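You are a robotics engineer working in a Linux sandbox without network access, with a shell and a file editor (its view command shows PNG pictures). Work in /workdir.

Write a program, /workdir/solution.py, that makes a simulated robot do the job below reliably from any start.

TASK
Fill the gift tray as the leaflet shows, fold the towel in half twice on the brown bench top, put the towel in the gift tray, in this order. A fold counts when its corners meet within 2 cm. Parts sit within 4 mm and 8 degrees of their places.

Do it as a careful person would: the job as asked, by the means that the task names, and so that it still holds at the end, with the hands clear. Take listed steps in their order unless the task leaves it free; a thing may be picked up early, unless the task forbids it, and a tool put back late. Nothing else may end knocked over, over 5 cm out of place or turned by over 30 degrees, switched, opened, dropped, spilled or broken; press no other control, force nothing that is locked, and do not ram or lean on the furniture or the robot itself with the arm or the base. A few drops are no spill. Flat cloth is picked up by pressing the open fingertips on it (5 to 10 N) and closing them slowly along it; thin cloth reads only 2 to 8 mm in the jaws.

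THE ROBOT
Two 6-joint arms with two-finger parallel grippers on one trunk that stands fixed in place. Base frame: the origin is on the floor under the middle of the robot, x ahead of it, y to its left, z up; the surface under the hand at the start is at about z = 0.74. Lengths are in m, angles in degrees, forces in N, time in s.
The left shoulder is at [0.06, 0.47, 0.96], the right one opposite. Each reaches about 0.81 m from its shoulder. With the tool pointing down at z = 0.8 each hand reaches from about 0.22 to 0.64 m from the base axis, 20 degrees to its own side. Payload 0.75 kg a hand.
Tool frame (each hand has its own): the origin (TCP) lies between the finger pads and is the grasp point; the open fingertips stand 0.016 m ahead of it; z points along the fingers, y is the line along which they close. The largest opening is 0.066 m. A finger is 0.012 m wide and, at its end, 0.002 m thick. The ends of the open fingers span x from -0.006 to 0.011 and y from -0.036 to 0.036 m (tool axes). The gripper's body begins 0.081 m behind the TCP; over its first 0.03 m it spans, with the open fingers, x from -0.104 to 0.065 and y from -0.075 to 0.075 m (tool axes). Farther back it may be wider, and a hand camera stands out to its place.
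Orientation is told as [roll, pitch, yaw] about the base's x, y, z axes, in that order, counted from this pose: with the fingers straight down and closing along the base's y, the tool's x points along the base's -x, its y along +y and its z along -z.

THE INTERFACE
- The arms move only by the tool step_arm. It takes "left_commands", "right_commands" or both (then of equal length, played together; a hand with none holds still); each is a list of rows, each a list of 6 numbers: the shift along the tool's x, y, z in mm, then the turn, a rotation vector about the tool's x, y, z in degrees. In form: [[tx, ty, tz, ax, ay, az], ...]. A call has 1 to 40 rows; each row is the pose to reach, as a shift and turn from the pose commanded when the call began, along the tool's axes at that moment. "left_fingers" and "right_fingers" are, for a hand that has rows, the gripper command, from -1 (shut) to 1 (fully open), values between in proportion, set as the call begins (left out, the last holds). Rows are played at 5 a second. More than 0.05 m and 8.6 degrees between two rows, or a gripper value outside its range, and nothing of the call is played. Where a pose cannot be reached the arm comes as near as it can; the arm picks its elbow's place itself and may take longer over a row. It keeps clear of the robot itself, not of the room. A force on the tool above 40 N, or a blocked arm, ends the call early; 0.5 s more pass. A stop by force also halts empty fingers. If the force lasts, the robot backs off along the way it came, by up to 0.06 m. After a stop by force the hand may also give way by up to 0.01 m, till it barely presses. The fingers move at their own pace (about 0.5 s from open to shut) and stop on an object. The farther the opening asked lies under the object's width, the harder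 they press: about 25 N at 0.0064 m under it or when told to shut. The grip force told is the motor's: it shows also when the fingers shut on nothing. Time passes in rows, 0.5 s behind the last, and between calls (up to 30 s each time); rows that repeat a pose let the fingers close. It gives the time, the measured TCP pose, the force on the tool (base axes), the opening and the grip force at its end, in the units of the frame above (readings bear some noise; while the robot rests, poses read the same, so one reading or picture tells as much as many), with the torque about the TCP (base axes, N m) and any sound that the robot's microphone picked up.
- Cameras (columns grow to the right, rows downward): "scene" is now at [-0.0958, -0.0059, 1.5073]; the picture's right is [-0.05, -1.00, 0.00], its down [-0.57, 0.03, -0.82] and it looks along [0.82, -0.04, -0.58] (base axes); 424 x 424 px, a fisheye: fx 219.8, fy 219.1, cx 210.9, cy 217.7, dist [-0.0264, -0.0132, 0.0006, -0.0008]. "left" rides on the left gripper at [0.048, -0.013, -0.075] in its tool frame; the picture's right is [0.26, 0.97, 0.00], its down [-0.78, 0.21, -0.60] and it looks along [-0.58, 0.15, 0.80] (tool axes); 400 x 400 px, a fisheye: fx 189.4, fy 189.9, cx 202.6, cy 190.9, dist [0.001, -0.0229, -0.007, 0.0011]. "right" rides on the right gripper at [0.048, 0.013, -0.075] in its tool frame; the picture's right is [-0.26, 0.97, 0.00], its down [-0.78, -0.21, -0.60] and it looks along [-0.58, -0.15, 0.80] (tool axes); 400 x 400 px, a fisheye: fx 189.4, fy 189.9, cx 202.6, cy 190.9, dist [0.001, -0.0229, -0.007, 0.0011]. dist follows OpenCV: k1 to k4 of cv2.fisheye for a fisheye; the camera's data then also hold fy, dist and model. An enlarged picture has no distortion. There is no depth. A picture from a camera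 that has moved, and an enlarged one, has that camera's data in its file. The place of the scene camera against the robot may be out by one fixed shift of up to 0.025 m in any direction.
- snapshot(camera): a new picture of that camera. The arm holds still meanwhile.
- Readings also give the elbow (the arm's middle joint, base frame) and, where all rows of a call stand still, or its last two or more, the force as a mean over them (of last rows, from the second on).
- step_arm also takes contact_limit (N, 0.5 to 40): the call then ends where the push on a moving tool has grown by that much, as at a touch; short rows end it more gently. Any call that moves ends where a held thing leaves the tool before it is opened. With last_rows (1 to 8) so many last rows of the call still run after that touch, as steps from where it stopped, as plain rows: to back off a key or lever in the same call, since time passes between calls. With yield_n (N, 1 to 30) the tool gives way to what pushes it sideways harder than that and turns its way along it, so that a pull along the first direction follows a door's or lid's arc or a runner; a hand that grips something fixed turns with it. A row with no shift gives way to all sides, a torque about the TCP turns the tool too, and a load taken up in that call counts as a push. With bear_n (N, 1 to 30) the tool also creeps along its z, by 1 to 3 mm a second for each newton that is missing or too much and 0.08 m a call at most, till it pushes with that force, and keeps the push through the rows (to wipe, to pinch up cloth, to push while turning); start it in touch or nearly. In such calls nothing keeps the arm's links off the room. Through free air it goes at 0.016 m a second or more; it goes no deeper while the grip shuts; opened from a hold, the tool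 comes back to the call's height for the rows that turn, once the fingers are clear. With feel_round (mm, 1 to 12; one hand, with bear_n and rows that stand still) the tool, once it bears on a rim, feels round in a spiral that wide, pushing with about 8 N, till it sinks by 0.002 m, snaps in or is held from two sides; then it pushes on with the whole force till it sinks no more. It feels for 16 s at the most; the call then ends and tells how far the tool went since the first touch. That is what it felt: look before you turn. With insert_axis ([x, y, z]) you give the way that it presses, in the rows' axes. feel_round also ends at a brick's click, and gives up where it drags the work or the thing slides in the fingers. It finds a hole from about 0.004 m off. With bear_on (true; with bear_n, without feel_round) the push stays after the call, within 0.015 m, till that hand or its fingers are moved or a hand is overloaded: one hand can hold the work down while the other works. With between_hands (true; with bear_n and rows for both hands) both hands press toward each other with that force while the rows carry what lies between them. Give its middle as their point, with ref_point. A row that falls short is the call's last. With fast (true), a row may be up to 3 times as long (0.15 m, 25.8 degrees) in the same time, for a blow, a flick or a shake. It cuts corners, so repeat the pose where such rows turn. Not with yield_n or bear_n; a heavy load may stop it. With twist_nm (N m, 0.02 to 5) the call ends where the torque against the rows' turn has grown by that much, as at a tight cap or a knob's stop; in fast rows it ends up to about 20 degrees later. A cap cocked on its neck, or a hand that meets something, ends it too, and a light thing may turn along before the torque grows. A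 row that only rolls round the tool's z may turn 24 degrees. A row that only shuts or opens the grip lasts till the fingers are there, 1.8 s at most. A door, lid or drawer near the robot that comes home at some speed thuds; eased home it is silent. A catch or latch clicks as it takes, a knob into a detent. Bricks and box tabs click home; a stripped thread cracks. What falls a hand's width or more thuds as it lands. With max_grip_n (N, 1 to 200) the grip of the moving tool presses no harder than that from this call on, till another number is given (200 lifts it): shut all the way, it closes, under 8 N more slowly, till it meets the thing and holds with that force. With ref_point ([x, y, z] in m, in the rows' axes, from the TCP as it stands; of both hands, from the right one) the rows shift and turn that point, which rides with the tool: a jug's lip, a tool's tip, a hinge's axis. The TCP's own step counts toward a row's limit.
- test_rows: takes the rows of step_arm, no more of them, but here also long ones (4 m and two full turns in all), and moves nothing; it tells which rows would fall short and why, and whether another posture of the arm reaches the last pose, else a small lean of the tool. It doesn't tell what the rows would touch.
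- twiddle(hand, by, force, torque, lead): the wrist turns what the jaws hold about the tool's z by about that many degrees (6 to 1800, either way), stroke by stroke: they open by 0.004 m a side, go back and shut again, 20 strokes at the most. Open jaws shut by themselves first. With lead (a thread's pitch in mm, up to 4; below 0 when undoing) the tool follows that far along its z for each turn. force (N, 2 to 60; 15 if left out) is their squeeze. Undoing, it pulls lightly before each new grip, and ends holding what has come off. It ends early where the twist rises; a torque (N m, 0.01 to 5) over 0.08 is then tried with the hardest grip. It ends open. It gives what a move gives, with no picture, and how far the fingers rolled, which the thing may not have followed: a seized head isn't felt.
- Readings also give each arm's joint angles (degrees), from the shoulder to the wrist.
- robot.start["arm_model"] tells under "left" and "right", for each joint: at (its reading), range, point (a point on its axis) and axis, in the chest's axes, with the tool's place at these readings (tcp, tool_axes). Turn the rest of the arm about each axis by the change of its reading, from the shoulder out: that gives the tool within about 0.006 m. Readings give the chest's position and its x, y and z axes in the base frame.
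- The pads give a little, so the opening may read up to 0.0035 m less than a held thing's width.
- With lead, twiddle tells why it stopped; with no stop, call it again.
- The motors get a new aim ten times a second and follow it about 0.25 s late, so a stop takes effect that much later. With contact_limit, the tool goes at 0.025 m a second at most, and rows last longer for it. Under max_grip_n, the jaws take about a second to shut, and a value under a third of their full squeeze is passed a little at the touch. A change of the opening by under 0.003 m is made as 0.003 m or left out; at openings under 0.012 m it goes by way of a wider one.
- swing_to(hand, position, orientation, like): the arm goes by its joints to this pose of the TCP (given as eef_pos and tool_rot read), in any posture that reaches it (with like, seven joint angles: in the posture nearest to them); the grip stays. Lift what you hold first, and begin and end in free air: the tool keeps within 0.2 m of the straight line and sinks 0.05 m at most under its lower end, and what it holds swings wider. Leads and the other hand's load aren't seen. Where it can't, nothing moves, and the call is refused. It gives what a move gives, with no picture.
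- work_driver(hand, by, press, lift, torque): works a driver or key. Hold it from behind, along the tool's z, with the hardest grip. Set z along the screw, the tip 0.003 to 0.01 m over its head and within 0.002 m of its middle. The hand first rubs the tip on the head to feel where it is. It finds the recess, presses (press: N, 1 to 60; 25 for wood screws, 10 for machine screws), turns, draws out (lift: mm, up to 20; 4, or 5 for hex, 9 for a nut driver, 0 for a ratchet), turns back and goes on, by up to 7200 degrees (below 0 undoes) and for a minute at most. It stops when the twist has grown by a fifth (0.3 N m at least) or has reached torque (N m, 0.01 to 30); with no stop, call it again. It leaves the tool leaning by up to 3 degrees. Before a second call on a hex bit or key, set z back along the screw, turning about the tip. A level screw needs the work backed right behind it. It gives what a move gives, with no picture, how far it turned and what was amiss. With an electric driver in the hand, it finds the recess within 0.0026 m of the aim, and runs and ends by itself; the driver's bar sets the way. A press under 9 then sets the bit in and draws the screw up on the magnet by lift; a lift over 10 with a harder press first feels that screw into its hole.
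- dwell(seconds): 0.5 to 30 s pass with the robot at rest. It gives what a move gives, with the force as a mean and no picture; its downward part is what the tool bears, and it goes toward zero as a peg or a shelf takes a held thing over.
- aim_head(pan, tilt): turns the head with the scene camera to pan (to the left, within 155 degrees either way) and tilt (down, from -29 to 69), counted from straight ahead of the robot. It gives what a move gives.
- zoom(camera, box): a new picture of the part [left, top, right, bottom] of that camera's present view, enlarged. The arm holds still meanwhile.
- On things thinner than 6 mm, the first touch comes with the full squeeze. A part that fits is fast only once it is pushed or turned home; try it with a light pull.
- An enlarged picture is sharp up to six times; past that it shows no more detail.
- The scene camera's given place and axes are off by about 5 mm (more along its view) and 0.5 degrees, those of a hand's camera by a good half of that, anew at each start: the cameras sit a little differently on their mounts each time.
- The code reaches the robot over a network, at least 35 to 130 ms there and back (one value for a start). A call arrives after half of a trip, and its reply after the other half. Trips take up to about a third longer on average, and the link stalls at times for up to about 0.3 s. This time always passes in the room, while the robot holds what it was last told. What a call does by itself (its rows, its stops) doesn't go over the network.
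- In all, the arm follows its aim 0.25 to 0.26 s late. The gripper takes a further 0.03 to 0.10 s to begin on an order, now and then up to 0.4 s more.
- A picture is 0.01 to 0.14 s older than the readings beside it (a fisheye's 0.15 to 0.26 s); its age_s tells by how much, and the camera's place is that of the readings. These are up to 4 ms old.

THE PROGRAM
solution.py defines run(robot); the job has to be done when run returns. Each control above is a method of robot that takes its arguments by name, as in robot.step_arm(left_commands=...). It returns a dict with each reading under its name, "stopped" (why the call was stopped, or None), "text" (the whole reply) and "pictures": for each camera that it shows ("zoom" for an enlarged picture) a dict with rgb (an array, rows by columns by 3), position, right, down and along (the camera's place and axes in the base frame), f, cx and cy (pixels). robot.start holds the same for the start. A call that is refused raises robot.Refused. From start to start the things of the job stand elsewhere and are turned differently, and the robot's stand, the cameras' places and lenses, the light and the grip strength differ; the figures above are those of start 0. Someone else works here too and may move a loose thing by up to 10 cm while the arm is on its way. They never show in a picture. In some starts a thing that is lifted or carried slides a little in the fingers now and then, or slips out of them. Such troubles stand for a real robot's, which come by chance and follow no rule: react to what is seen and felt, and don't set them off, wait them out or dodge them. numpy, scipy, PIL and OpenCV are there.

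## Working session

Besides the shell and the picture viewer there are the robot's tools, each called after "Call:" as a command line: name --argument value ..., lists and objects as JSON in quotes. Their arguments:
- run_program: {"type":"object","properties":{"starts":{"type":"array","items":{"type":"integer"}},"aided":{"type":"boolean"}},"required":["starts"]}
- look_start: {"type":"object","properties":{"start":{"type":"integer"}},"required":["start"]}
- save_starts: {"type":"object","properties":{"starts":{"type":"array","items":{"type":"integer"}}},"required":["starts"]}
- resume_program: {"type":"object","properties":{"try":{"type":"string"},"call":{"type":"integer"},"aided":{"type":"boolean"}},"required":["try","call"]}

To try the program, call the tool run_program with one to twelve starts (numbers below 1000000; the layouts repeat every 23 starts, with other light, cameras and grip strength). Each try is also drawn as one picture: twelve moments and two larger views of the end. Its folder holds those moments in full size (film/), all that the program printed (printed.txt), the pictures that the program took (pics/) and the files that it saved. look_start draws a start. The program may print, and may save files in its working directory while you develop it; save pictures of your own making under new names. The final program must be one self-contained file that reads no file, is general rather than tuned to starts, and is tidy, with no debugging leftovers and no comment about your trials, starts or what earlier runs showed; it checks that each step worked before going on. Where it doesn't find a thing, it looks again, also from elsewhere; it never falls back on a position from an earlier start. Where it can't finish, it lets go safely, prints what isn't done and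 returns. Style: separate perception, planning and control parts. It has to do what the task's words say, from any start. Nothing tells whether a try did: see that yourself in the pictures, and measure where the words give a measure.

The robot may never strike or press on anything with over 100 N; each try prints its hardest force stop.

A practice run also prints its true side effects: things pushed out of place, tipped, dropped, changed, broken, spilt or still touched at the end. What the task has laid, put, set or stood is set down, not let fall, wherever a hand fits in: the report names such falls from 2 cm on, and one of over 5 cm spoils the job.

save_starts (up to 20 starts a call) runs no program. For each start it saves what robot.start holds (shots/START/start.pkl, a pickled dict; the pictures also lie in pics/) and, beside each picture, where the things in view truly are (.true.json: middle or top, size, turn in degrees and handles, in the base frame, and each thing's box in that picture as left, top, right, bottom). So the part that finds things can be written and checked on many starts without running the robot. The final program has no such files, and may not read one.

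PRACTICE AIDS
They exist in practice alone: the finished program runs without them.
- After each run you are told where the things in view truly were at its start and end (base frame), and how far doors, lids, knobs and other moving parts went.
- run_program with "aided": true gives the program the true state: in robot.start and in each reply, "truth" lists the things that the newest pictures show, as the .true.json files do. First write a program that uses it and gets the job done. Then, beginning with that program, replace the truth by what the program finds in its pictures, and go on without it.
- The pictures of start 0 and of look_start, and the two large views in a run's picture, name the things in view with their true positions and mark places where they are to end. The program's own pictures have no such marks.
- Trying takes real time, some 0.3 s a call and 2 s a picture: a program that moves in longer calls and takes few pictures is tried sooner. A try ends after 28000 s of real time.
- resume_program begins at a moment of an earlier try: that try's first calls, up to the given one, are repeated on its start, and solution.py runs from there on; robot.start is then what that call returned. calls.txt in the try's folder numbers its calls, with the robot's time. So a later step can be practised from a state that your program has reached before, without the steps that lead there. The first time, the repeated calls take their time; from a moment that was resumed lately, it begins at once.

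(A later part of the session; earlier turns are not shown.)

```bash
cd /workdir; cat src/75_folding.py src/90_run.py src/99_dev.py; cat build.sh
```

```text
# ======================================================================================
# The job: folding the towel and laying it in the tray
# ======================================================================================

class Folding:
    """Folds the towel in half twice and lays it in the tray."""

    def __init__(self, place):
        self.place, self.room, self.arms, self.eyes = place, place.room, place.arms, place.eyes
        self.hands = ClothHands(place)

    def outline(self, around=None, height=0.004):
        """The towel's outline in a close view of these points, or of wherever it is."""
        if around is None:
            around = Outline(self.eyes.glance("scene")).points
        bounds = box_corners(np.min(around, axis=0) - [0.05, 0.05, 0.0],
                             np.max(around, axis=0) + [0.05, 0.05, 0.02])
        outline = Outline(self.eyes.close_up("scene", bounds), height)
        check_towel()
        return outline

    def hem_at(self, site):
        """The site of the short edge that lies about at this one, or None."""
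        around = apply(site, box_corners([-0.04, -0.17, 0.0], [0.15, 0.17, 0.0]))
        hems = [hem for hem in self.outline(around).hems()
                if np.linalg.norm(hem.middle - site[:3, 3]) < 0.12
                and abs(wrap(hem.facing - yaw_of(site))) < 0.6]
        note("hem", [(h.start[:2] * 1000, h.end[:2] * 1000, round(h.length, 3), round(np.degrees(h.facing))) for h in hems])
        return hems[0].site if hems else None

    def corner_near(self, camera, point, inward, doubt, height=0.004):
        """The corner that a camera sees within `doubt` of a point."""
        view = (self.eyes.close_up(camera, point + 0.1 * circle(4)) if camera == "scene"
                else self.eyes.glance(camera))
        corners = Outline(view, height, point).corners()
        note("corner", camera, point[:2] * 1000, round(np.degrees(inward)), [(c.point[:2] * 1000, round(np.degrees(c.inward)), round(np.degrees(c.skew))) for c in corners])
        check_towel()
        corners = [corner for corner in corners if np.linalg.norm(corner.point - point) < doubt
                   and abs(wrap(corner.inward - inward)) < 0.8]
        if not corners:
            raise Setback("the towel's corner is not where it should be")
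        return min(corners, key=lambda corner: np.linalg.norm(corner.point - point))

    def nip(self, hand, point, inward, pinch, flip=False):
        """Takes the corner that lies about at a point."""
        self.hands.hover(hand, pinch.hold(point, inward, flip), pinch.opening, 0.07)
        corner = self.corner_near(hand, point, inward, 0.03, 0.004 + 0.6 * pinch.thickness)
        self.hands.press(hand, pinch.hold(corner.point, inward, flip), pinch)
        self.hands.shut(hand)

    def take_hem(self, outline):
        """Takes a short edge by both its corners."""
        hems = outline.hems()
        note("hems", [(h.start[:2] * 1000, h.end[:2] * 1000, round(h.length, 3), round(np.degrees(h.facing))) for h in hems])
        if not hems:
            raise Setback("no short edge of the towel lies open")
        hem = hems[0]
        drag = plan_drag(self.room, hem, hem.start + 0.25 * heading(hem.facing))
        self.nip("left", hem.start, hem.facing - np.pi / 4, ONE_LAYER)
        self.hands.carry([{"left": drag}], 0.012)
        way = drag.ridge + np.pi / 4
        point, inward = drag.point - 0.02 * UP + 0.235 * heading(way), way + 0.7 * np.pi
        self.hands.hover("right", ONE_LAYER.hold(point, inward), ONE_LAYER.opening, 0.13)
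        corner = self.corner_near("right", point, inward, 0.1)
        self.nip("right", corner.point, corner.inward, ONE_LAYER)

    def hang(self, site):
        """Lifts the towel by its short edge till it hangs free over the site."""
        start = levelled(Hem(*map(self.hands.tips, HANDS)).site)
        change = difference(site, start)
        keys = [hem_holds(nudged(start, share * change + [0, aside, 0, 0, 0, 0]), 0.0, height)
                for share, aside, height in ((0.0, 0.03, 0.12), (0.25, 0.05, 0.25), (0.6, 0.04, 0.38))]
        self.hands.carry([*keys, hem_holds(site, *HANGING)], 0.018)

    def lay_half(self, site):
        """Lays the lower half of the towel on the bench. Returns the site of its edge."""
        aim = site @ frame([-0.03, -0.015, 0.0])
        self.hang(aim)
        for attempt in range(3):
            self.hands.carry([hem_holds(aim, *key) for key in LAYING])
            landed = self.hem_at(site)
            cost = np.inf if landed is None else square_cost(self.room, landed)
            note("site", site[:2, 3] * 1000, np.degrees(yaw_of(site)), "cost", cost, square_cost(self.room, site))
            if cost < square_cost(self.room, site) + 1.5 * 2 ** attempt:
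                return landed
            before = aim
            if landed is not None:
                aim = nudged(aim, 0.8 * difference(site, landed))
            self.hands.carry([hem_holds(before, *LAYING[2]), hem_holds(before, *LAYING[1]),
                              hem_holds(aim, *HANGING)])
        raise Setback("the towel's lower edge does not come to lie where it can be folded")

    def fold_once(self, outline):
        site = plan_site(self.room)
        self.take_hem(outline)
        site = self.lay_half(site)
        self.hands.carry([hem_holds(site @ frame([0.0, -HEAD_START, 0.0]), *key) for key in RETURNING[:2]])
        seen = self.hem_at(site)
        site = (site if seen is None else seen) @ frame([0.0, -HEAD_START, 0.0])
        self.hands.carry([hem_holds(site, *key) for key in RETURNING[2:]], 0.012)
        self.hands.let_go(hem_holds(site, *RETURNING[-1]), 0.016,
                          {hand: 0.03 * unit(site[:3, :2] @ [-1.0, SIDE[hand]]) for hand in HANDS})

    def fold_again(self, square):
        """Brings the square's left side over to its right side."""
        yaw = bearing(square[2:].mean(0) - square[:2].mean(0))
        drift = -0.025 * heading(yaw + NEAR_NIP)
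        self.nip("right", square[0], yaw + NEAR_NIP, TWO_LAYERS, True)
        self.hands.shift({"right": 0.016 * heading(yaw - 0.4)}, 0.01)
        self.nip("left", square[3] + drift, yaw + FAR_NIP, TWO_LAYERS, True)
        corner = frame(square[1] + 0.02 * heading(yaw + np.pi / 2), about_z(yaw))
        self.hands.carry([side_holds(corner, *key) for key in RAISING], 0.012)
        corner[:3, 3] = self.corner_near("scene", corner[:3, 3], yaw + np.pi / 4, 0.05, 0.008).point
        self.hands.carry([side_holds(corner, *key) for key in LOWERING], 0.012)
        self.hands.let_go(side_holds(corner, *LOWERING[-1]), 0.018,
                          {"right": -0.03 * heading(yaw + 0.95), "left": 0.02 * heading(yaw - 0.95)})

    def deliver(self, packet):
        """Takes the packet by its loose corners and pulls it into the tray over an end wall."""
        yaw = bearing(packet[2:].mean(0) - packet[:2].mean(0))
        corner = frame(packet[1], about_z(yaw))
        self.eyes.find_tray()
        entry = plan_entry(self.room, corner)
        if entry is None:
            raise Setback("the right hand cannot take the towel into the tray")
        note("entry", entry.goal[:2] * 1000, np.degrees(entry.tail), entry.flip)
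        self.hands.hover("right", FOUR_LAYERS.hold(*scoop_line(corner), entry.flip), FULL_OPENING, 0.08)
        corner[:3, 3] = self.corner_near("right", packet[1], yaw + np.pi / 4, 0.03, 0.009).point
        start, tail = scoop_line(corner)
        hold = FOUR_LAYERS.hold(start, tail, entry.flip)
        self.hands.press("right", hold, FOUR_LAYERS)
        self.hands.scoop("right", hold, FOUR_LAYERS)
        self.hands.shut("right")
        self.hands.carry([trailing_hold(start, tail, entry.flip, *key) for key in (
            (0.055, 0.05, 25), (0.08, 0.14, 25), (0.10, 0.28, 15), (0.08, CARRYING_HEIGHT, 0))])
        self.arms.follow({"right": joint_line("right", self.arms.joints("right"), self.room.calibration.joints(
            "right", self.hands.pose("right", entry.key(*ENTERING[0])["right"])), 0.015)})
        self.hands.carry([entry.key(*key) for key in ENTERING[1:2]])
        self.eyes.close_up("scene", self.eyes.around(TRAY, 0.05))
        self.hands.carry([entry.key(*key) for key in ENTERING[2:]], 0.014)
        self.hands.let_go(entry.key(*ENTERING[-1]), 0.03, {"right": -0.025 * heading(entry.tail)})

    def shape(self, height):
        self.place.park(*HANDS)
        corners = self.outline(height=height).quadrangle()
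        note("SHAPE", corners[:, :2].ravel() * 1000, np.linalg.norm(corners - np.roll(corners, -1, axis=0), axis=1) * 1000)
        check_folds()
        return corners

    def run(self):
        self.place.park(*HANDS)
        self.fold_once(self.outline())
        self.fold_again(self.shape(0.008))
        self.deliver(self.shape(0.012))
        self.shape(0.016)


def run(robot):
    place = Workplace(robot)
    place.survey()
    check_all(place)
    Filling(place).run()
    Folding(place).run()


# ---- development only ----
import pickle, traceback, time, zlib
np.set_printoptions(precision=1, suppress=True, linewidth=170)
DEV = {"log": [], "t": 0.0, "truth": {}}


def note(*a):
    print("[%d %.0fs]" % (len(DEV["log"]) - 1, DEV["t"]), *[round(float(x), 4) if isinstance(x, (float, np.floating)) else x for x in a], file=DEV.setdefault("file", None) or DEV.__setitem__("file", open("notes.txt", "w")) or DEV["file"], flush=True)


def print(*a, _print=print, **k):
    _print(*a, **k)
    if "file" not in k:
        note(*a)


def true_of(thing):
    t = DEV["truth"].get(getattr(thing, "name", "gift tray"))
    if t is None:
        return None
    return frame(np.array(t["centre"]) - thing.middle, about_z(np.radians(t["yaw"]))), t.get("tilt")


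def check(thing, pose):
    t = true_of(thing)
    if t:
        note("   truth-est", getattr(thing, "name", "tray"), (apply(t[0], thing.middle) - apply(pose, thing.middle)) * 1000,
             "" if getattr(thing, "round", False) else round(np.degrees(wrap(yaw_of(t[0]) - yaw_of(pose), np.pi)), 1), "tilt", t[1])


def check_seat(part):
    t, tr = true_of(part), true_of(TRAY)
    if t and tr:
        d = inverse(tr[0] @ TRAY.seat(part)) @ t[0]
        note("   true in seat", part.name, d[:3, 3] * 1000, "" if part.round else round(np.degrees(wrap(yaw_of(d), np.pi)), 1), "tilt", t[1])


def check_towel():
    t = DEV["truth"].get("towel")
    if t:
        note("   towel", (np.array(t["own_corners"]) * 1000 - [0, 0, 740]).round().astype(int).tolist())


def check_folds():
    t = DEV["truth"].get("towel")
    if t:
        c = np.array(t["own_corners"])[:, :2] * 1000
        note("   GAPS 14 23 | 12 34 13 24", [round(np.linalg.norm(c[a] - c[b])) for a, b in ((0, 3), (1, 2), (0, 1), (2, 3), (0, 2), (1, 3))], "open", t.get("lies_open"), "top", t.get("top_z"))


def check_all(place):
    for k, v in place.calibration.errors.items():
        note("calib", k, np.r_[np.degrees(v[:6]), v[6:12] * 1000, np.degrees(v[12:])] if len(v) > 6 else v * 1000)
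    for thing, pose in place.room.poses.items():
        if thing is not LEAFLET:
            check(thing, pose)


class Logged:
    def __init__(self, robot):
        self.robot, self.start, self.Refused = robot, robot.start, robot.Refused
        self.keep("start", {}, robot.start)

    def keep(self, name, kw, r):
        DEV["t"] = r.get("time_s", DEV["t"])
        for t in r.get("truth") or []:
            if "centre" in t:
                DEV["truth"][t["name"]] = t
        r = dict(r)
        r["pictures"] = {c: {**p, "rgb": cv2.imencode(".png", np.asarray(p["rgb"]))[1]} for c, p in r.get("pictures", {}).items()}
        if DEV.get("place"):
            r["errors"] = {k: v.copy() for k, v in DEV["place"].calibration.errors.items()}
            r["command"] = {k: v.copy() for k, v in DEV["place"].arms.command.items()}
            r["extra"] = copy.deepcopy(DEV.get("extra"))
            r["room"] = {getattr(k, "name", "tray"): v.copy() for k, v in DEV["place"].room.poses.items()}
        DEV["log"].append((name, kw, r))

    def __getattr__(self, name):
        def call(**kw):
            r = getattr(self.robot, name)(**kw)
            self.keep(name, copy.deepcopy(kw), r)
            return r
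        return call


_init = Workplace.__init__


def _logged_init(self, robot):
    _init(self, robot)
    DEV["place"] = self


Workplace.__init__ = _logged_init
_run = run


def resumed(robot):
    state = RESUME[min(RESUME, key=lambda k: abs(k[0] - robot.start["time_s"]) + 1000 * np.abs(np.subtract(k[1], robot.start["left_eef_pos"])).sum())]
    DEV["log"][0][2]["base"] = state
    robot.start = {**robot.start, "pictures": {c: robot.snapshot(camera=c)["pictures"][c] for c in ("scene", *HANDS)}}
    place = Workplace(robot)
    place.calibration.mounts, place.calibration.errors = state["mounts"], state["errors"]
    named = {"tray": TRAY, **{p.name: p for p in (*PARTS, LEAFLET)}}
    place.room.poses = {named[k]: v for k, v in state["room"].items() if k in named}
    place.eyes.balances = dict(state["balances"])
    if state.get("command"):
        place.arms.command = dict(state["command"])
        for hand in HANDS:
            place.arms._learn(hand)
    DEV["extra"] = state.get("extra") or {}
    place.room.bench_edge = spot_bench_edge(place.eyes.glance("scene"))
    return place


def run(robot):
    t0 = time.time()
    try:
        if robot.start["time_s"] > 1:
            experiment(resumed(Logged(robot)))
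        else:
            _run(Logged(robot))
    except Exception:
        print(" | ".join(l.strip()[20:] if "File" in l else l for l in traceback.format_exc().splitlines() if "File" in l or not l.startswith(" "))[-300:])
    finally:
        note("real", time.time() - t0, "cpu", time.process_time())
        pickle.dump(DEV["log"], open("log.pkl", "wb"))
cd /workdir && cat src/*.py "$@" > solution.py && python3 -c "import solution" && wc -l solution.py
```

```bash
cd /workdir; cat src/70_filling.py src/65_looking.py
```

```text
# ======================================================================================
# The job: surveying the bench and filling the tray
# ======================================================================================

def persist(work, recover, patience):
    """Does the work; after each setback, up to `patience` times, it recovers and goes on."""
    for attempt in range(patience + 1):
        try:
            if attempt:
                recover()
            return work()
        except Setback as setback:
            print(f"Setback: {setback}.")
            reason = str(setback)
    raise Defeat(reason)


class Workplace:
    """The robot at its bench: finds its bearings and moves its arms about safely."""

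    HEAD = {"pan": 0.0, "tilt": 50.0}

    def __init__(self, robot):
        self.robot = robot
        self.calibration = Calibration({
            hand: inverse(read_pose(robot.start, hand)) @ reported_pose(robot.start["pictures"][hand])
            for hand in HANDS})
        self.room = Room(self.calibration)
        self.arms = Arms(robot, self.calibration)
        self.eyes = Eyes(robot, self.arms, self.room)

    def route(self, hand, pose, opening=None, load=None):
        """Rows to a tool pose. `load` is a part and its pose in the tool's frame."""
        shape = gripper_points(round(max(opening or 0.0, self.arms.opening(hand)), 3))
        if load:
            shape = np.vstack([shape, scattered(apply(load[1], load[0].cloud[::5]), 0.012)])
        rows = plan_travel(self.room, hand, self.arms.joints(hand),
                           self.calibration.joints(hand, pose), shape, load[:1] if load else ())
        if rows is None:
            raise Setback(f"there is no clear way for the {hand} hand")
        return rows

    def travel(self, hand, pose, opening=None, load=None):
        self.arms.follow({hand: self.route(hand, pose, opening, load)},
                         {} if opening is None else {hand: opening})

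    def back_off(self, hand):
        """Lifts a hand that is low down, as far as it can go straight up."""
        tool = self.arms.tool(hand)
        for lift in np.arange(BENCH_Z + 0.2 - tool[2, 3], 0.01, -0.02):
            if self.room.reach(hand, shifted(tool, lift * UP)) > 0.0:
                self.arms.line(hand, shifted(tool, lift * UP), 0.015)
                return

    def parking(self, hand, load):
        """Where a hand waits; with a load, it keeps its slant."""
        if load is None:
            return PARKED[hand]
        axes = self.arms.tool(hand)[:3, :3]
        poses = [frame(PARKED[hand][:3, 3] + [0.1, 0.0, -0.06], about_z(turn) @ axes)
                 for turn in np.radians(np.arange(0, 360, 15))]
        return max(poses, key=lambda pose: self.room.reach(hand, pose))

    def park(self, *hands):
        """Takes the hands out of the scene camera's way."""
        paths = {hand: self.route(hand, PARKED[hand]) for hand in hands
                 if self.arms.miss(hand, PARKED[hand]) > 0.03}
        if paths:
            self.arms.follow(paths)

    def survey(self):
        """Finds the tray, the leaflet and the parts, and calibrates the arms on the tray."""
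        for hand in HANDS:
            self.arms.swing(hand, PARKED[hand])
        self.park(*HANDS)
        self.robot.aim_head(**self.HEAD)
        for _ in range(3):
            view, fit = self.eyes.find_tray()
            self.calibration.restart(self.room.poses[TRAY])
            self.calibration.add("scene", view, fit)
            self.find_things(PARTS)
            counts = [self.show_tray_to(hand) for hand in ("right", "left")]
            self.eyes.find_tray()
            moved = difference(self.room.poses[TRAY], self.calibration.tray)
            note("survey", counts, moved * 1000)
            if counts[0] >= 3 and counts[1] >= 2 and np.linalg.norm(moved[[0, 1, 5]] * [1, 1, 0.2]) < 0.005:
                self.find_things(PARTS)
                return
        raise Setback("the cameras do not agree on where the gift tray is")

    def show_tray_to(self, hand):
        """Calibrates an arm by views of the tray. Returns how many of them were of use."""
        count = 0
        self.room.poses[TRAY] = self.calibration.tray
        for pose in plan_tray_views(self.room, hand, self.calibration.tray):
            self.travel(hand, pose, FULL_OPENING)
            view = self.eyes.past_parts(self.eyes.glance(hand))
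            fit = sight_tray([view], self.calibration.tray, 0.012, 0.03 if count else 0.06)
            note("sight", hand, fit and (fit.matched, fit.expected, fit.values * 1000))
            if fit is not None:
                self.calibration.add(hand, view, fit)
                count += 1
        self.park(hand)
        return count

    def find_things(self, parts):
        """Finds the leaflet and these parts with the scene camera. Returns the parts not found."""
        view = self.eyes.glance("scene")
        self.room.bench_edge, leaflet = spot_bench_edge(view), spot_leaflet(view)
        if leaflet is not None:
            self.room.poses[LEAFLET] = leaflet
        spots = self.eyes.bench_spots(0.004)
        for x, y in ((0.48, -0.06), (0.42, 0.25), (0.40, -0.42), (0.65, 0.0)):
            if parts:
                middle = np.array([x, y, BENCH_Z])
                view = self.eyes.close_up("scene", middle + box_corners([-0.24, -0.23, 0], [0.24, 0.23, 0.08]))
                parts = self.eyes.find_parts(view, parts,
                                             spots[np.abs(spots - middle).max(1) < 0.28])
        return parts


class Filling:
    """Puts the parts in their pockets, in the leaflet's order."""

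    DEPTH = TRAY.POCKET_TOP - TRAY.FLOOR

    def __init__(self, place):
        self.place, self.room, self.arms, self.eyes = place, place.room, place.arms, place.eyes
        self.waiting = list(PARTS)
        self.plan = self.held = None

    def run(self):
        persist(self.work, self.recover, 10)

    def work(self):
        while self.waiting:
            if self.held is None:
                self.choose()
                self.take()
            if self.plan.final:
                self.insert()
                self.waiting.remove(self.plan.part)
            else:
                self.stand()

    def recover(self):
        """Backs off after a setback and finds out where everything is now."""
        if self.plan:
            part, hand = self.plan.part, self.plan.hand
            if self.held is not None and not self.holds():
                self.held = None
            self.place.back_off(hand)
            self.place.travel(hand, self.place.parking(hand, self.load), load=self.load)
        self.eyes.find_tray()
        view = self.eyes.close_up("scene", self.eyes.around(TRAY, 0.06))
        free = [part for part in PARTS if self.held is None or part is not self.plan.part]
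        seated = [part for part in PARTS if part not in self.waiting]
        for part in free:
            self.room.poses[part] = self.room.poses[TRAY] @ TRAY.seat(part)
            if part in self.waiting:
                del self.room.poses[part]
        missing = self.place.find_things([part for part in free if part not in seated])
        for part in missing:
            if self.eyes.is_seated(view, part):
                self.room.poses[part] = self.room.poses[TRAY] @ TRAY.seat(part)
                self.waiting.remove(part)
            else:
                raise Defeat(f"the {part.name} is not to be found")
        if self.held is not None:
            self.plan = plan_delivery(self.room, self.plan, self.eyes.free_spots())
            if self.plan is None:
                raise Defeat("there is no place to put down what the hand holds")

    @property
    def load(self):
        return None if self.held is None else (self.plan.part, self.held)

    def holds(self):
        width = grip_width(self.plan.part, inverse(self.held))
        return abs(self.arms.opening(self.plan.hand) - width) < 0.009

    def choose(self):
        self.plan = plan_next(self.room, self.waiting, self.eyes.free_spots())
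        if self.plan is None:
            raise Setback(f"the {self.waiting[0].name} is out of reach")
        note("PLAN", self.plan.part.name, self.plan.hand, self.plan.final, self.plan.cost, np.degrees(np.arccos(-self.plan.grip[2, 2])))
        self.place.park(*(hand for hand in HANDS if hand != self.plan.hand))

    def take(self):
        part, hand, grip = self.plan.part, self.plan.hand, self.plan.grip
        known = self.room.poses[part]
        rise = hover_height(part, known, known @ grip)
        self.place.travel(hand, shifted(known @ grip, rise * UP), open_for(part, grip, TAKING[0]))
        pose = self.eyes.follow_part(self.eyes.glance(hand), part)
        if pose is None:
            raise Setback(f"the {part.name} is not where it was")
        check(part, pose)
        self.arms.sink(hand, pose @ grip, (rise - 0.015, 0.016, 0.006, 0.0))
        if self.arms.miss(hand, pose @ grip) > 0.008:
            raise Setback(f"something is in the way to the {part.name}")
        self.arms.grip({hand: 0.0}, 5)
        tool = self.arms.tool(hand)
        self.held = gripped(part, inverse(pose) @ tool)
        note("width", self.arms.opening(hand), grip_width(part, inverse(self.held)))
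        if not self.holds():
            self.held = None
            self.arms.grip({hand: open_for(part, grip, TAKING[0])})
            raise Setback(f"the jaws missed the {part.name}")
        del self.room.poses[part]
        self.arms.line(hand, shifted(tool, rise * UP), 0.015)
        self.measure_held(self.eyes.glance(hand), False)

    def measure_held(self, view, measured=True):
        part, hand = self.plan.part, self.plan.hand
        held = self.eyes.held_pose(view, hand, part, self.held, measured) if self.holds() else None
        if held is None:
            raise Setback(f"the {part.name} is not in the hand as it was")
        self.held = held
        check(part, self.arms.tool(hand) @ held)

    def stand(self):
        part, hand, goal = self.plan.part, self.plan.hand, self.plan.goal
        self.place.travel(hand, shifted(goal, 0.045 * UP) @ inverse(self.held), load=self.load)
        self.measure_held(self.eyes.glance(hand))
        tool = goal @ inverse(self.held)
        self.arms.sink(hand, tool, (0.028, 0.016, 0.009))
        if self.arms.feel_down(hand, tool, (0.003, -0.002, -0.006, -0.010)) > 0.012:
            raise Setback(f"something is in the way of the {part.name}")
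        self.release(goal, TAKING[0] / 2)
        if self.eyes.follow_part(self.eyes.glance(hand), part) is None:
            raise Setback(f"the {part.name} does not stand where it was put")
        check(part, self.room.poses[part])

    def release(self, pose, play):
        """Lets go of the part, which stands at `pose`, and lifts the hand."""
        part, hand, tool = self.plan.part, self.plan.hand, self.arms.tool(self.plan.hand)
        check_seat(part)
        self.arms.grip({hand: min(FULL_OPENING, self.arms.opening(hand) + 2 * play + 0.002)}, 4)
        self.held, self.room.poses[part] = None, pose
        self.arms.line(hand, shifted(tool, hover_height(part, pose, tool) * UP), 0.012)

    def sight_pocket(self, pocket):
        """Looks at the held part and the tray. Returns the pose that the part is to have."""
        part, hand = self.plan.part, self.plan.hand
        view = self.eyes.glance(hand)
        self.measure_held(view)
        tray = self.eyes.follow_tray(view.without(placed(part, self.arms.tool(hand) @ self.held), 0.02))
        if tray is None:
            raise Setback("the gift tray is not where it was")
        return tray @ pocket

    def insert(self):
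        part, hand, seat = self.plan.part, self.plan.hand, self.plan.goal
        pocket = inverse(self.room.poses[TRAY]) @ seat
        self.place.travel(hand, shifted(seat, 0.075 * UP) @ inverse(self.held), load=self.load)
        seat = self.sight_pocket(pocket)
        for _ in range(2):
            self.arms.sink(hand, seat @ inverse(self.held), self.DEPTH + np.array([0.03, 0.017]))
            tool = self.sight_pocket(pocket) @ inverse(self.held)
            self.arms.sink(hand, tool, self.DEPTH + np.array([0.010, 0.007, 0.005]), 0.001)
            check_seat(part)
            if self.arms.feel_down(hand, tool, (0.019, 0.013, 0.004, -0.002, -0.006, -0.010)) < 0.011:
                break
        else:
            self.plan = dataclasses.replace(self.plan, final=False)
            raise Setback(f"the {part.name} meets the rim of its pocket")
        self.release(self.room.poses[TRAY] @ pocket, RELEASING[0])
        if self.eyes.is_seated(self.eyes.glance(hand), part) is False:
            raise Setback(f"the {part.name} does not sit in its pocket")
        check_seat(part)


# ======================================================================================
# Control: using the cameras
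# ======================================================================================

class Eyes:
    """Takes pictures and keeps the room up to date with what they show."""

    def __init__(self, robot, arms, room):
        self.robot, self.arms, self.room = robot, arms, room
        self.calibration = room.calibration
        self.lenses, self.balances = dict(robot.start["pictures"]), {}

    def _view(self, camera, picture):
        view = View(picture, self.calibration.camera(camera, reported_pose(picture)),
                    self.balances.get(camera))
        pieces = []
        for hand in HANDS:
            joints, opening = self.arms.joints(hand), self.arms.opening(hand)
            tool = self.calibration.tool(hand, joints)
            if camera == hand:
                pieces += [apply(tool, piece) for piece in finger_pieces(opening)]
            else:
                pieces += arm_pieces(hand, CHAINS[hand].backward(tool), opening)
        return view.without(pieces, 0.008 if camera == "scene" else 0.025)

    def glance(self, camera):
        """The camera's whole view, with the robot masked out."""
        picture = self.lenses[camera] = self.robot.snapshot(camera=camera)["pictures"][camera]
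        view = self._view(camera, picture)
        self.balances.setdefault(camera, view.balance)
        return view

    def close_up(self, camera, points):
        """An enlarged view that holds these points."""
        pose = (self.calibration.camera(camera, reported_pose(self.lenses[camera]))
                if camera == "scene" else self.arms.tool(camera) @ self.calibration.mount(camera))
        wide = View(self.lenses[camera], pose)
        at = wide.project(points)
        half = np.clip(np.ptp(at, axis=0).max() / 2 + 3, wide.size[0] / 12, wide.size[0] / 3.5)
        middle = np.clip((at.min(0) + at.max(0)) / 2, half, wide.size - half - 1)
        box = np.round(np.r_[middle - half, middle + half]).astype(int).tolist()
        return self._view(camera, self.robot.zoom(camera=camera, box=box)["pictures"]["zoom"])

    def past_parts(self, view, target=None, beyond=None):
        """The view without the parts, or without those that may hide the point `beyond`."""
        limit = np.inf if beyond is None else np.linalg.norm((beyond - view.eye)[:2])
        return view.without([piece for part in PARTS if part is not target and part in self.room.poses
                             and np.linalg.norm((self.room.poses[part][:3, 3] - view.eye)[:2]) < limit
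                             for piece in placed(part, self.room.poses[part])], 0.004)

    def around(self, thing, margin):
        """Points that bound a thing and a margin round it."""
        corners = apply(self.room.poses[thing], thing.bounds)
        return np.vstack([corners + margin * way for way in circle(4)])

    def bench_spots(self, spacing):
        """Spots on the bench, outside the tray and in front of the leaflet."""
        spots = np.array(list(itertools.product(np.arange(self.room.bench_edge, 0.86, spacing),
                                                np.arange(-0.68, 0.55, spacing), [BENCH_Z])))
        keep = np.any(np.abs(apply(inverse(self.room.poses[TRAY]), spots)[:, :2])
                      > TRAY.HALF + 0.005, axis=1)
        if LEAFLET in self.room.poses:
            keep &= LEAFLET.distance(apply(inverse(self.room.poses[LEAFLET]), spots)) > 0.008
        return spots[keep]

    def free_spots(self):
        """Spots where the scene camera sees bare bench all round."""
        view, spots = self.glance("scene"), self.bench_spots(0.02)
        ring = np.vstack([radius * circle(12) for radius in (0.02, 0.04, 0.055)])
        bare = sample(view.colour("brown") * view.open, view.project(spots[:, None] + ring))
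        return spots[(bare.min(1) > 0.15) & (spots[:, 1] > -0.5)
                     & (spots[:, 0] > self.room.bench_edge + 0.055)]

    def find_tray(self):
        """Looks for the tray with the scene camera. Returns the close view and its free fit."""
        for _ in range(3):
            guess = spot_tray(self.past_parts(self.glance("scene")))
            if guess is not None:
                self.room.poses[TRAY] = guess
                view = self.past_parts(self.close_up("scene", self.around(TRAY, 0.02)))
                fit = sight_tray([view], guess, 0.015, 0.015)
                if fit is not None:
                    self.room.poses[TRAY] = fit_pose([view], TRAY, standing_at(levelled(fit.pose)),
                                                     [0.01, 0.01, 0.03]).pose
                    return view, fit
        raise Setback("the gift tray is not to be seen")

    def follow_tray(self, view):
        """The tray's pose as a view shows it near its known place, or None."""
        known = self.room.poses[TRAY]
        fit = fit_pose([self.past_parts(view)], TRAY, lambda v: nudged(known, v),
                       [0.006, 0.006, 0.002, 0.005, 0.005, 0.02], reaches=(8, 5, 3, 2.5, 2.5))
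        note("tray", fit.matched, fit.expected, 1000 * fit.values)
        if fit.support < 0.5 or fit.matched < 40:
            return None
        self.room.poses[TRAY] = levelled(fit.pose)
        return fit.pose

    def find_parts(self, view, parts, spots):
        """Looks for parts that stand at any of the spots. Returns those that it does not find."""
        for part in parts:
            self.room.poses.pop(part, None)
        missing, seen = list(parts), view
        while missing:
            fits = {part: fit for part in missing if (fit := spot_standing(seen, part, spots))}
            if not fits:
                break
            best = max(fit.support for fit in fits.values())
            for part, fit in fits.items():
                if fit.support >= min(best, 0.7):
                    note("found", part.name, fit.matched, fit.expected, fit.pose[:2, 3] * 1000)
                    self.room.poses[part] = fit.pose
                    missing.remove(part)
            seen = self.past_parts(view)
        return missing

    def follow_part(self, view, part):
        """The pose, as a hand's camera sees it, of a part that stands near its known place; or None."""
        known = self.room.poses[part]
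        view = self.past_parts(view, part, known[:3, 3])
        spread = np.array([0.005, 0.005, 0.003, 0.008, 0.008, 1e-6 if part.round else 0.08])

        def place(v):
            return nudged(known, v)

        fit = max((fit_pose([view], NearPart(part), place, spread, start, (8, 5, 4, 3, 2.5, 2.5))
                   for start in (None, search_pose(view, part, place, spread))),
                  key=lambda each: each.matched)
        note("follow", part.name, fit.matched, fit.expected, 1000 * fit.values)
        if fit.support < 0.5 or fit.matched < 25 or not shows_colour(view, part, fit.pose):
            return None
        self.room.poses[part] = levelled(fit.pose)
        return fit.pose

    def held_pose(self, view, hand, part, expected, measured):
        """The pose of a held part in the tool's frame, or None.

        An `expected` pose that was `measured` stands unless the part has clearly slid.
        """
        tool, model = view.pose @ inverse(self.calibration.mount(hand)), NearPart(part)
        spread = np.array([0.002, 0.0015, 0.0015, 0.012, 0.012, 1e-6 if part.round else 0.04, 0.0])
        spread = spread * (0.2 if measured else 1.0) + [0, 0, 0, 0, 0, 0, 0.005]

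        def place(v):
            return shifted(tool @ frame(v[:3], rotation(v[3:6])) @ expected, -v[6] * UP)

        fits = [fit_pose([view], model, place, spread, [0, 0, 0, 0, 0, 0, slide], (5, 4, 3, 2.5, 2.5))
                for slide in (0.0, 0.005, 0.01, 0.016)]
        best = max(fits, key=lambda fit: fit.support - 8 * abs(fit.values[6]))
        if measured and abs(best.values[6]) < 0.0015:
            best.pose = tool @ expected
        note("held", part.name, [(f.matched, f.expected) for f in fits], 1000 * best.values)
        return inverse(tool) @ best.pose if best.support > 0.35 and best.matched > 20 else None

    def is_seated(self, view, part):
        """Whether the view shows the part in its pocket; None if too little of it is in sight."""
        seat = self.room.poses[TRAY] @ TRAY.seat(part)
        fit = fit_pose([self.past_parts(view, part, seat[:3, 3])], UpperPart(part),
                       lambda v: nudged(seat, v), [0.002, 0.002, 0.003, 0.03, 0.03, 0.03])
        note("seated", part.name, fit.matched, fit.expected, 1000 * fit.values)
        if fit.expected < 25:
            return None
        return fit.support > 0.45 and fit.values[2] < 0.007
```

```bash
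cd /workdir; for f in exp/xlib.py exp/x1.py exp/x2.py exp/x3.py exp/p.py exp/w1.py exp/w2.py; do echo "#### $f"; cat $f; done; cat tools/n.sh tools/res.sh tools/ed.py
```

```text
#### exp/xlib.py

rad = np.radians
def C():
    return np.array(DEV["truth"]["towel"]["own_corners"])
def mm(v):
    return (np.asarray(v) * 1000).round().astype(int).tolist()
def peek(f, tag="", yaw=0.0, box=((0.25, -0.16, 0.74), (0.5, 0.18, 0.8))):
    f.eyes.close_up("scene", box_corners(*box))
    c = C()
    note(tag, mm((c - [0, 0, BENCH_Z]) @ about_z(yaw)), "tips", [mm((f.hands.tips(h) - [0, 0, BENCH_Z]) @ about_z(yaw)) for h in HANDS if f.hands.tips(h)[2] < 0.95])
def wipe(f, hand, point, way, length, height, yaw):
    hold = Hold(point * [1, 1, 0] + (BENCH_Z + height) * UP, way + np.pi / 2)
    hold = min((hold, hold.flipped()), key=lambda h: plan_hold(f.room, hand, h)[1])
    f.hands.hover(hand, hold, 0.0, 0.04)
    pose = f.hands.pose(hand, hold)
    f.arms.sink(hand, pose, (0.02, 0.008, 0.0))
    peek(f, "down", yaw)
    f.arms.line(hand, shifted(pose, length * heading(way)), 0.004)
    peek(f, "wiped", yaw)
    f.hands.shift({hand: 0.04 * UP}, 0.01)
    peek(f, "up", yaw)

def rel(f, tag, yaw, box=((0.25, -0.16, 0.74), (0.5, 0.18, 0.83))):
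    f.eyes.close_up("scene", box_corners(*box))
    c = (C() - [0, 0, BENCH_Z]) @ about_z(yaw)
    t = (f.hands.tips("right") - [0, 0, BENCH_Z]) @ about_z(yaw)
    note(tag, "c2", mm(c[1]), "c3-c2", mm(c[2] - c[1]), "tip-c2", mm(t - c[1]), "c1-tip", mm(c[0] - t), "c4-tip", mm(c[3] - t), "c1-c2", mm(c[0] - c[1])[:2], "c4-c2", mm(c[3] - c[1])[:2], f.arms.opening("right"))

def scoop2(f, hand, point, inward, pinch, flip, stack, openings):
    f.hands.hover(hand, pinch.hold(point, inward, flip), pinch.opening, 0.07)
    corner = f.corner_near(hand, point, inward, 0.03, 0.004 + 0.6 * pinch.thickness)
    hold = pinch.hold(corner.point, inward, flip)
    f.hands.press(hand, hold, pinch)
    f.eyes.glance(hand)
    f.hands.PRESSED_STACK, f.hands.SCOOP_OPENINGS = stack, openings
    f.hands.scoop(hand, hold, pinch)
    f.eyes.glance(hand)
    f.hands.shut(hand)
    f.eyes.glance(hand)

def roll(f, hand, hold, steps, yaw, opening):
    side, axes = np.sign(hold.slant), f.arms.tool(hand)[:3, :3]
    inward = side * heading(hold.ridge + np.pi / 2)
    pin = f.hands.tips(hand) + opening / 2 * (np.cos(hold.slant) * inward + abs(np.sin(hold.slant)) * UP)
    for opening, rise in steps:
        slant = side * np.arcsin(rise / opening)
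        point = pin - opening / 2 * np.cos(slant) * inward - rise / 2 * UP
        pose = on_tips(point, rotation((slant - hold.slant) * heading(hold.ridge)) @ axes)
        path = pose_line(f.arms.tool(hand), pose, 0.01)
        note("reach", np.degrees(f.room.reach(hand, pose)))
        assert f.room.reach(hand, pose) > 0.02
        f.arms.trace({hand: path + path[-1:] * 4}, {hand: opening}, True, **f.hands._pressing(hand))
        rel(f, "roll", yaw)
        f.eyes.glance(hand)
#### exp/x1.py

def experiment(place):
    f = Folding(place)
    yaw = rad(24.6)
    two = Pinch(depth=0.036, opening=0.05, thickness=0.006, rise=0.0045)
    hold = two.hold(np.array([0.291, 0.124, BENCH_Z]), yaw - rad(45), True)
    rel(f, "pressed", yaw)
    roll(f, "right", hold, ((0.036, 0.0045), (0.027, 0.0045), (0.027, -0.005), (0.024, -0.011), (0.014, -0.006)), yaw, two.opening)
    f.hands.shut("right")
    rel(f, "shut", yaw)
    f.eyes.glance("right")
#### exp/x2.py

def experiment(place):
    f = Folding(place)
    square = f.shape(0.008)
    yaw = bearing(square[2:].mean(0) - square[:2].mean(0))
    rel(f, "start", yaw)
    two = Pinch(depth=0.036, opening=0.05, thickness=0.006, rise=0.0045)
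    scoop2(f, "right", square[0], yaw - rad(45), two, True, 0.0045, (0.036, 0.024, 0.013))
    rel(f, "near", yaw)
    f.nip("left", square[3], yaw + FAR_NIP, TWO_LAYERS, True)
    rel(f, "far", yaw)
    corner = frame(square[1], about_z(yaw))
    for key in RAISING:
        f.hands.carry([side_holds(corner, *key)], 0.012)
        rel(f, "key", yaw)
    corner[:3, 3] = C()[1] * [1, 1, 0] + BENCH_Z * UP
    for key in LOWERING:
        f.hands.carry([side_holds(corner, *key)], 0.012)
        rel(f, "key", yaw)
    f.eyes.glance("right")
    f.hands.let_go(side_holds(corner, *LOWERING[-1]), 0.018,
                   {"right": -0.03 * heading(yaw + 0.95), "left": 0.02 * heading(yaw - 0.95)})
    rel(f, "off", yaw)
    f.eyes.glance("right")
    check_folds()
#### exp/x3.py

def holds2(corner, aside, height, turn, slant, ahead=0.026):
    yaw, turn = yaw_of(corner), np.radians(turn)
    return {"right": Hold(apply(corner, [ahead, aside, height]), yaw - turn, np.radians(slant)),
            "left": Hold(apply(corner, [0.231, aside + 0.004, height]), yaw + turn)}

def experiment(place):
    f = Folding(place)
    yaw = rad(24.6)
    corner = frame(C()[1] * [1, 1, 0] + BENCH_Z * UP if "towel" in DEV["truth"] else None, about_z(yaw))
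    f.hands.carry([holds2(corner, *key) for key in KEYS[:SPLIT]], 0.012)
    rel(f, "key", yaw)
    corner[:3, 3] = C()[1] * [1, 1, 0] + BENCH_Z * UP
    for key in KEYS[SPLIT:]:
        f.hands.carry([holds2(corner, *key)], 0.012)
        rel(f, "key", yaw)
    f.eyes.glance("right")
    f.hands.let_go(holds2(corner, *KEYS[-1]), 0.018,
                   {"right": -0.025 * heading(yaw + 0.95), "left": 0.02 * heading(yaw - 0.95)})
    rel(f, "off", yaw, ((0.33, -0.13, 0.74), (0.44, 0.03, 0.78)))
    check_folds()
#### exp/p.py

KEYS = ((0.19, 0.035, -35, 0), (0.15, 0.045, -18, 10), (0.11, 0.048, 0, 20), (0.07, 0.045, 15, 30), (0.04, 0.04, 30, 30), (0.022, 0.028, 40, 30))
SPLIT = 3
#### exp/w1.py


def peek(f, tag=""):
    f.eyes.close_up("scene", box_corners((0.3, -0.15, 0.74), (0.55, 0.2, 0.85)))
    c = C()
    note(tag, (c * 1000 - [0, 0, 740]).round().astype(int).tolist(), "rel", ((c[1:] - c[0])[:, :2] * 1000).round().astype(int).tolist(), "tips", (1000 * (f.hands.tips("right") - [0, 0, BENCH_Z])).round().astype(int).tolist(), f.arms.opening("right"))


def experiment(place):
    f = Folding(place)
    place.park(*HANDS)
    q = f.outline(height=0.015).quadrangle()
    note("packet", q[:, :2].ravel() * 1000)
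    peek(f, "start")
    way = bearing(q[0] + q[3] - q[1] - q[2])
    hold = Hold(q.mean(0) - 0.01 * heading(way), way, True)
    f.hands.hover("right", hold, 0.06, 0.08)
    f.hands.pinch("right", hold, 0.06, 0.02)
    peek(f, "pinched")
    f.hands.shift({"right": 0.05 * UP}, 0.01)
    peek(f, "up")
    f.hands.shift({"right": 0.08 * UP}, 0.01)
    peek(f, "high")
    f.eyes.glance("right")
    f.hands.shift({"right": -0.08 * UP}, 0.01)
    peek(f, "down")
    f.hands.shift({"right": -0.05 * UP}, 0.008)
    peek(f, "low")
    axes = f.arms.tool("right")[:3, :3]
    f.arms.grip({"right": 0.06}, 5)
    peek(f, "open")
    f.hands.shift({"right": 0.1 * UP}, 0.015)
    peek(f, "off")
    check_folds()
    f.eyes.glance("right")
#### exp/w2.py


def experiment(place):
    f = Folding(place)
    place.park(*HANDS)
    q = f.outline(height=0.015).quadrangle()
    peek(f, "start")
    way = bearing(q[0] + q[3] - q[1] - q[2])
    end = (q[1] + q[2]) / 2
    ridge = way + TURN
    hold = Hold(end + INSET * heading(way), ridge, True)
    f.hands.hover("right", hold, OPEN, 0.08)
    f.hands.pinch("right", hold, OPEN, 0.02)
    peek(f, "pinched")
    key = lambda ahead, h: {"right": Hold(hold.point + ahead * heading(way) + h * UP, ridge)}
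    f.hands.carry([key(0.02, 0.06), key(0.08, 0.15), key(0.15, 0.26)], 0.015)
    peek(f, "high")
    f.eyes.glance("right")
    f.hands.carry([key(0.19, 0.24), key(0.17, 0.19), key(0.10, 0.12)], 0.015)
    peek(f, "down")
    f.hands.carry([key(0.03, 0.06), key(0.0, 0.03), key(-0.01, 0.02)], 0.012)
    peek(f, "low")
    axes = f.arms.tool("right")[:3, :3]
    if PRESS:
        f.arms.grip({"right": 0.0}, 5, bear_n=4, insert_axis=(axes.T @ -UP).tolist())
    f.arms.grip({"right": OPEN if PRESS else 0.035}, 5)
    peek(f, "open")
    f.hands.shift({"right": 0.1 * UP}, 0.015)
    peek(f, "off")
    check_folds()
    f.eyes.glance("right")
# n.sh [pattern to drop] -> the notes of the latest run
cd /workdir; r=$(ls runs | tail -1); echo $r; grep -v "sink\|  at \|  towel\|real\|${1:-corner}" runs/$r/notes.txt | sed 's/array//g; s/np.float64//g; s/ [0-9]*s\]/]/' | cut -c1-220
# res.sh run:call ... -> adds these moments to the resume table
cd /workdir; touch tools/moments.txt; for a in "$@"; do grep -qx "$a" tools/moments.txt || echo "$a" >> tools/moments.txt; done
python3 tools/mkres.py $(tail -14 tools/moments.txt) 010_start2:188 010_start3:229 010_start5:297 010_start7:213 >/dev/null
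def sub(path, old, new, count=1):
    path='/workdir/src/'+path
    s=open(path).read()
    assert s.count(old)>=1, (path, old)
    open(path,'w').write(s.replace(old,new,count))
def span(path, a, b, new):
    path='/workdir/src/'+path
    s=open(path).read(); i=s.index(a); j=s.index(b,i) if b else len(s)
    open(path,'w').write(s[:i]+new+s[j:])
```

```bash
cd /workdir; ls -t exp | head -12; grep -l "0.017" exp/*.py; cat exp/u4.py exp/u3.py; sed -n 1,80p runs/057_start2/notes.txt | grep -v "sink\|real" | sed 's/array//g; s/np.float64//g' | cut -c1-250
```

```text
x1.py
xlib.py
p.py
x3.py
x2.py
slib.py
s3.py
s2.py
s1.py
b1.py
v2.py
w2.py
exp/s1.py
exp/slib.py
exp/tlib.py


def experiment(place):
    f = Folding(place)
    left, right = map(f.hands.tips, HANDS)
    y, half = (left + right)[1] / 2, np.linalg.norm(left - right) / 2
    site = frame([0.29, y, BENCH_Z])
    for keys, tag in ((((0.01, 0.11), (0.04, 0.09)), "touch"), (((0.08, 0.06),), "mid"), (((0.12, 0.03),), "low"), (((0.15, 0.018),), "drag"), (((0.19, 0.012),), "drag2")):
        f.hands.carry([crease_holds(site, half, *k) for k in keys], 0.01)
        peek(f, tag)
    place.eyes.glance("right")
    f.arms.grip(dict.fromkeys(HANDS, 0.022), 4)
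    peek(f, "open")
    f.hands.shift({h: np.array([0.01, 0, 0.03]) for h in HANDS}, 0.008)
    peek(f, "up")
    f.hands.shift(dict.fromkeys(HANDS, 0.07 * UP), 0.015)
    peek(f, "off")
    check_folds()
    place.eyes.glance("right")


def play(f, keys, y, half, step=0.012):
    ways = {h: [f.arms.tool(h)] + [on_tips(np.array([x, y + SIDE[h] * half, BENCH_Z + z]), about_x(-SIDE[h] * rad(12)) @ tool_axes(0, rad(lean), rad(90))) for x, z, lean in keys] for h in HANDS}
    legs = {hand: np.array([difference(b, a) for a, b in itertools.pairwise(way)]) for hand, way in ways.items()}
    marks = np.r_[0.0, np.cumsum(np.max([np.linalg.norm(leg[:, :3], axis=1) + 0.15 * np.linalg.norm(leg[:, 3:], axis=1) + 1e-6 for leg in legs.values()], axis=0))]
    stations = np.interp(eased(int(marks[-1] / step) + 2) * marks[-1], marks, np.arange(len(marks)))
    indices = np.minimum(stations.astype(int), len(keys) - 1)
    paths = {hand: [nudged(way[i], (s - i) * legs[hand][i]) for i, s in zip(indices, stations)] for hand, way in ways.items()}
    reach = [round(np.degrees(min(f.room.reach(h, p) for p in paths[h]))) for h in HANDS]
    gap = [round(1000 * min(f.room.arm_gap(h, f.room.calibration.joints(h, p), HAND_BODY) for p in paths[h])) for h in HANDS]
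    note("reach", reach, "gap", gap)
    assert min(reach) > 2 and min(gap) > 2
    f.arms.trace(paths)


def experiment(place):
    f = Folding(place)
    left, right = map(f.hands.tips, HANDS)
    y, half = 0.04, np.linalg.norm(left - right) / 2
    play(f, [(0.47, 0.145, 0)], y, half)
    peek(f, "hang")
    play(f, [(0.455, 0.10, 10), (0.42, 0.08, 25)], y, half)
    peek(f, "mid")
    play(f, [(0.37, 0.055, 40), (0.34, 0.04, 50)], y, half)
    peek(f, "low")
    play(f, [(0.30, 0.034, 52)], y, half)
    peek(f, "dragged")
    place.eyes.glance("right")
    f.arms.grip(dict.fromkeys(HANDS, 0.025), 4)
    peek(f, "open")
    f.hands.shift({h: -0.04 * f.arms.tool(h)[:3, 2] for h in HANDS}, 0.01)
    f.hands.shift(dict.fromkeys(HANDS, 0.07 * UP), 0.015)
    peek(f, "off")
    check_folds()
[5 411s]   at [(27, 0.0022, [451, 171, 192]), (18, 0.0025, [547, -35, 190])]
[6 411s] key [[316, -3, 3], [315, -260, 3], [489, -250, 190], [477, -29, 200]] tips [[481, -24, 192], [487, -252, 190]]
[7 411s] corner left [290.1 121.2] -21 [(([517.3, 223.1]), -114, 2)]
[7 411s]    towel [[291, 124, 3], [393, -111, 3], [548, -33, 191], [449, 165, 200]]
[8 411s] corner right [ 392.9 -113.2] 69 []
[8 411s]    towel [[291, 124, 3], [393, -111, 3], [548, -33, 191], [449, 165, 200]]
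[8 411s] seen [[314, -6], [314, -262]]
[9 415s]   at [(38, 0.0022, [382, 141, 120]), (19, 0.0025, [477, -65, 119])]
[10 415s] key [[316, -3, 3], [315, -260, 3], [413, -250, 120], [402, -29, 128]] tips [[407, -25, 120], [411, -251, 119]]
[11 415s] corner left [290.1 121.2] -21 [(([288.4, 124. ]), -21, 1)]
[11 415s]    towel [[291, 124, 3], [393, -111, 3], [479, -63, 119], [380, 135, 128]]
[12 415s] corner right [ 392.9 -113.2] 69 [(([ 394.5, -114.7]), 70, 2)]
[12 415s]    towel [[291, 124, 3], [393, -111, 3], [479, -63, 119], [380, 135, 128]]
[12 415s] seen [[314, -2], [315, -264]]
[13 418s]   at [(38, 0.0022, [335, 123, 61]), (20, 0.0025, [432, -84, 56])]
[14 418s] key [[316, -3, 3], [315, -260, 3], [364, -250, 57], [353, -27, 68]] tips [[356, -22, 61], [362, -250, 56]]
[15 418s] corner left [288.4 124. ] -21 [(([627.2, -33. ]), 153, 10)]
[15 418s]    towel [[291, 124, 3], [393, -111, 3], [434, -82, 57], [334, 117, 68]]
[16 418s] corner right [ 394.5 -114.7] 69 [(([ 395.2, -113.3]), 70, 6)]
[16 418s]    towel [[291, 124, 3], [393, -111, 3], [434, -82, 57], [333, 117, 68]]
[16 418s] seen [[314, -2], [316, -263]]
[17 421s]   at [(34, 0.0022, [311, 114, 20]), (21, 0.0025, [411, -91, 21])]
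[18 421s] key [[316, -3, 3], [316, -261, 3], [342, -248, 22], [327, -26, 27]] tips [[331, -21, 20], [340, -249, 21]]
[19 421s] corner left [288.4 124. ] -21 []
[19 421s]    towel [[291, 124, 3], [394, -112, 3], [413, -90, 22], [310, 108, 27]]
[20 421s] corner right [ 395.2 -113.3] 69 []
[20 421s]    towel [[291, 124, 3], [394, -112, 3], [413, -90, 22], [310, 108, 27]]
[20 421s] seen [[314, -2], [316, -263]]
[22 427s]   at [(34, 0.0162, [281, 127, 108]), (22, 0.0166, [400, -123, 107])]
[23 427s] off [[316, -3, 3], [315, -260, 3], [322, -265, 16], [311, -18, 20]] tips [[308, 3, 108], [317, -274, 107]]
[26 434s]    towel [[291, 124, 3], [393, -111, 3], [401, -113, 16], [292, 109, 20]]
[26 434s] SHAPE [ 285.8  120.3  392.3 -123.3  618.2  -15.9  512.4  219.1] [265.9 250.1 257.8 247.2]
[26 434s]    GAPS 14 23 | 12 34 13 24 [15, 8, 256, 247, 261, 242] open 0.52 top 0.76
```

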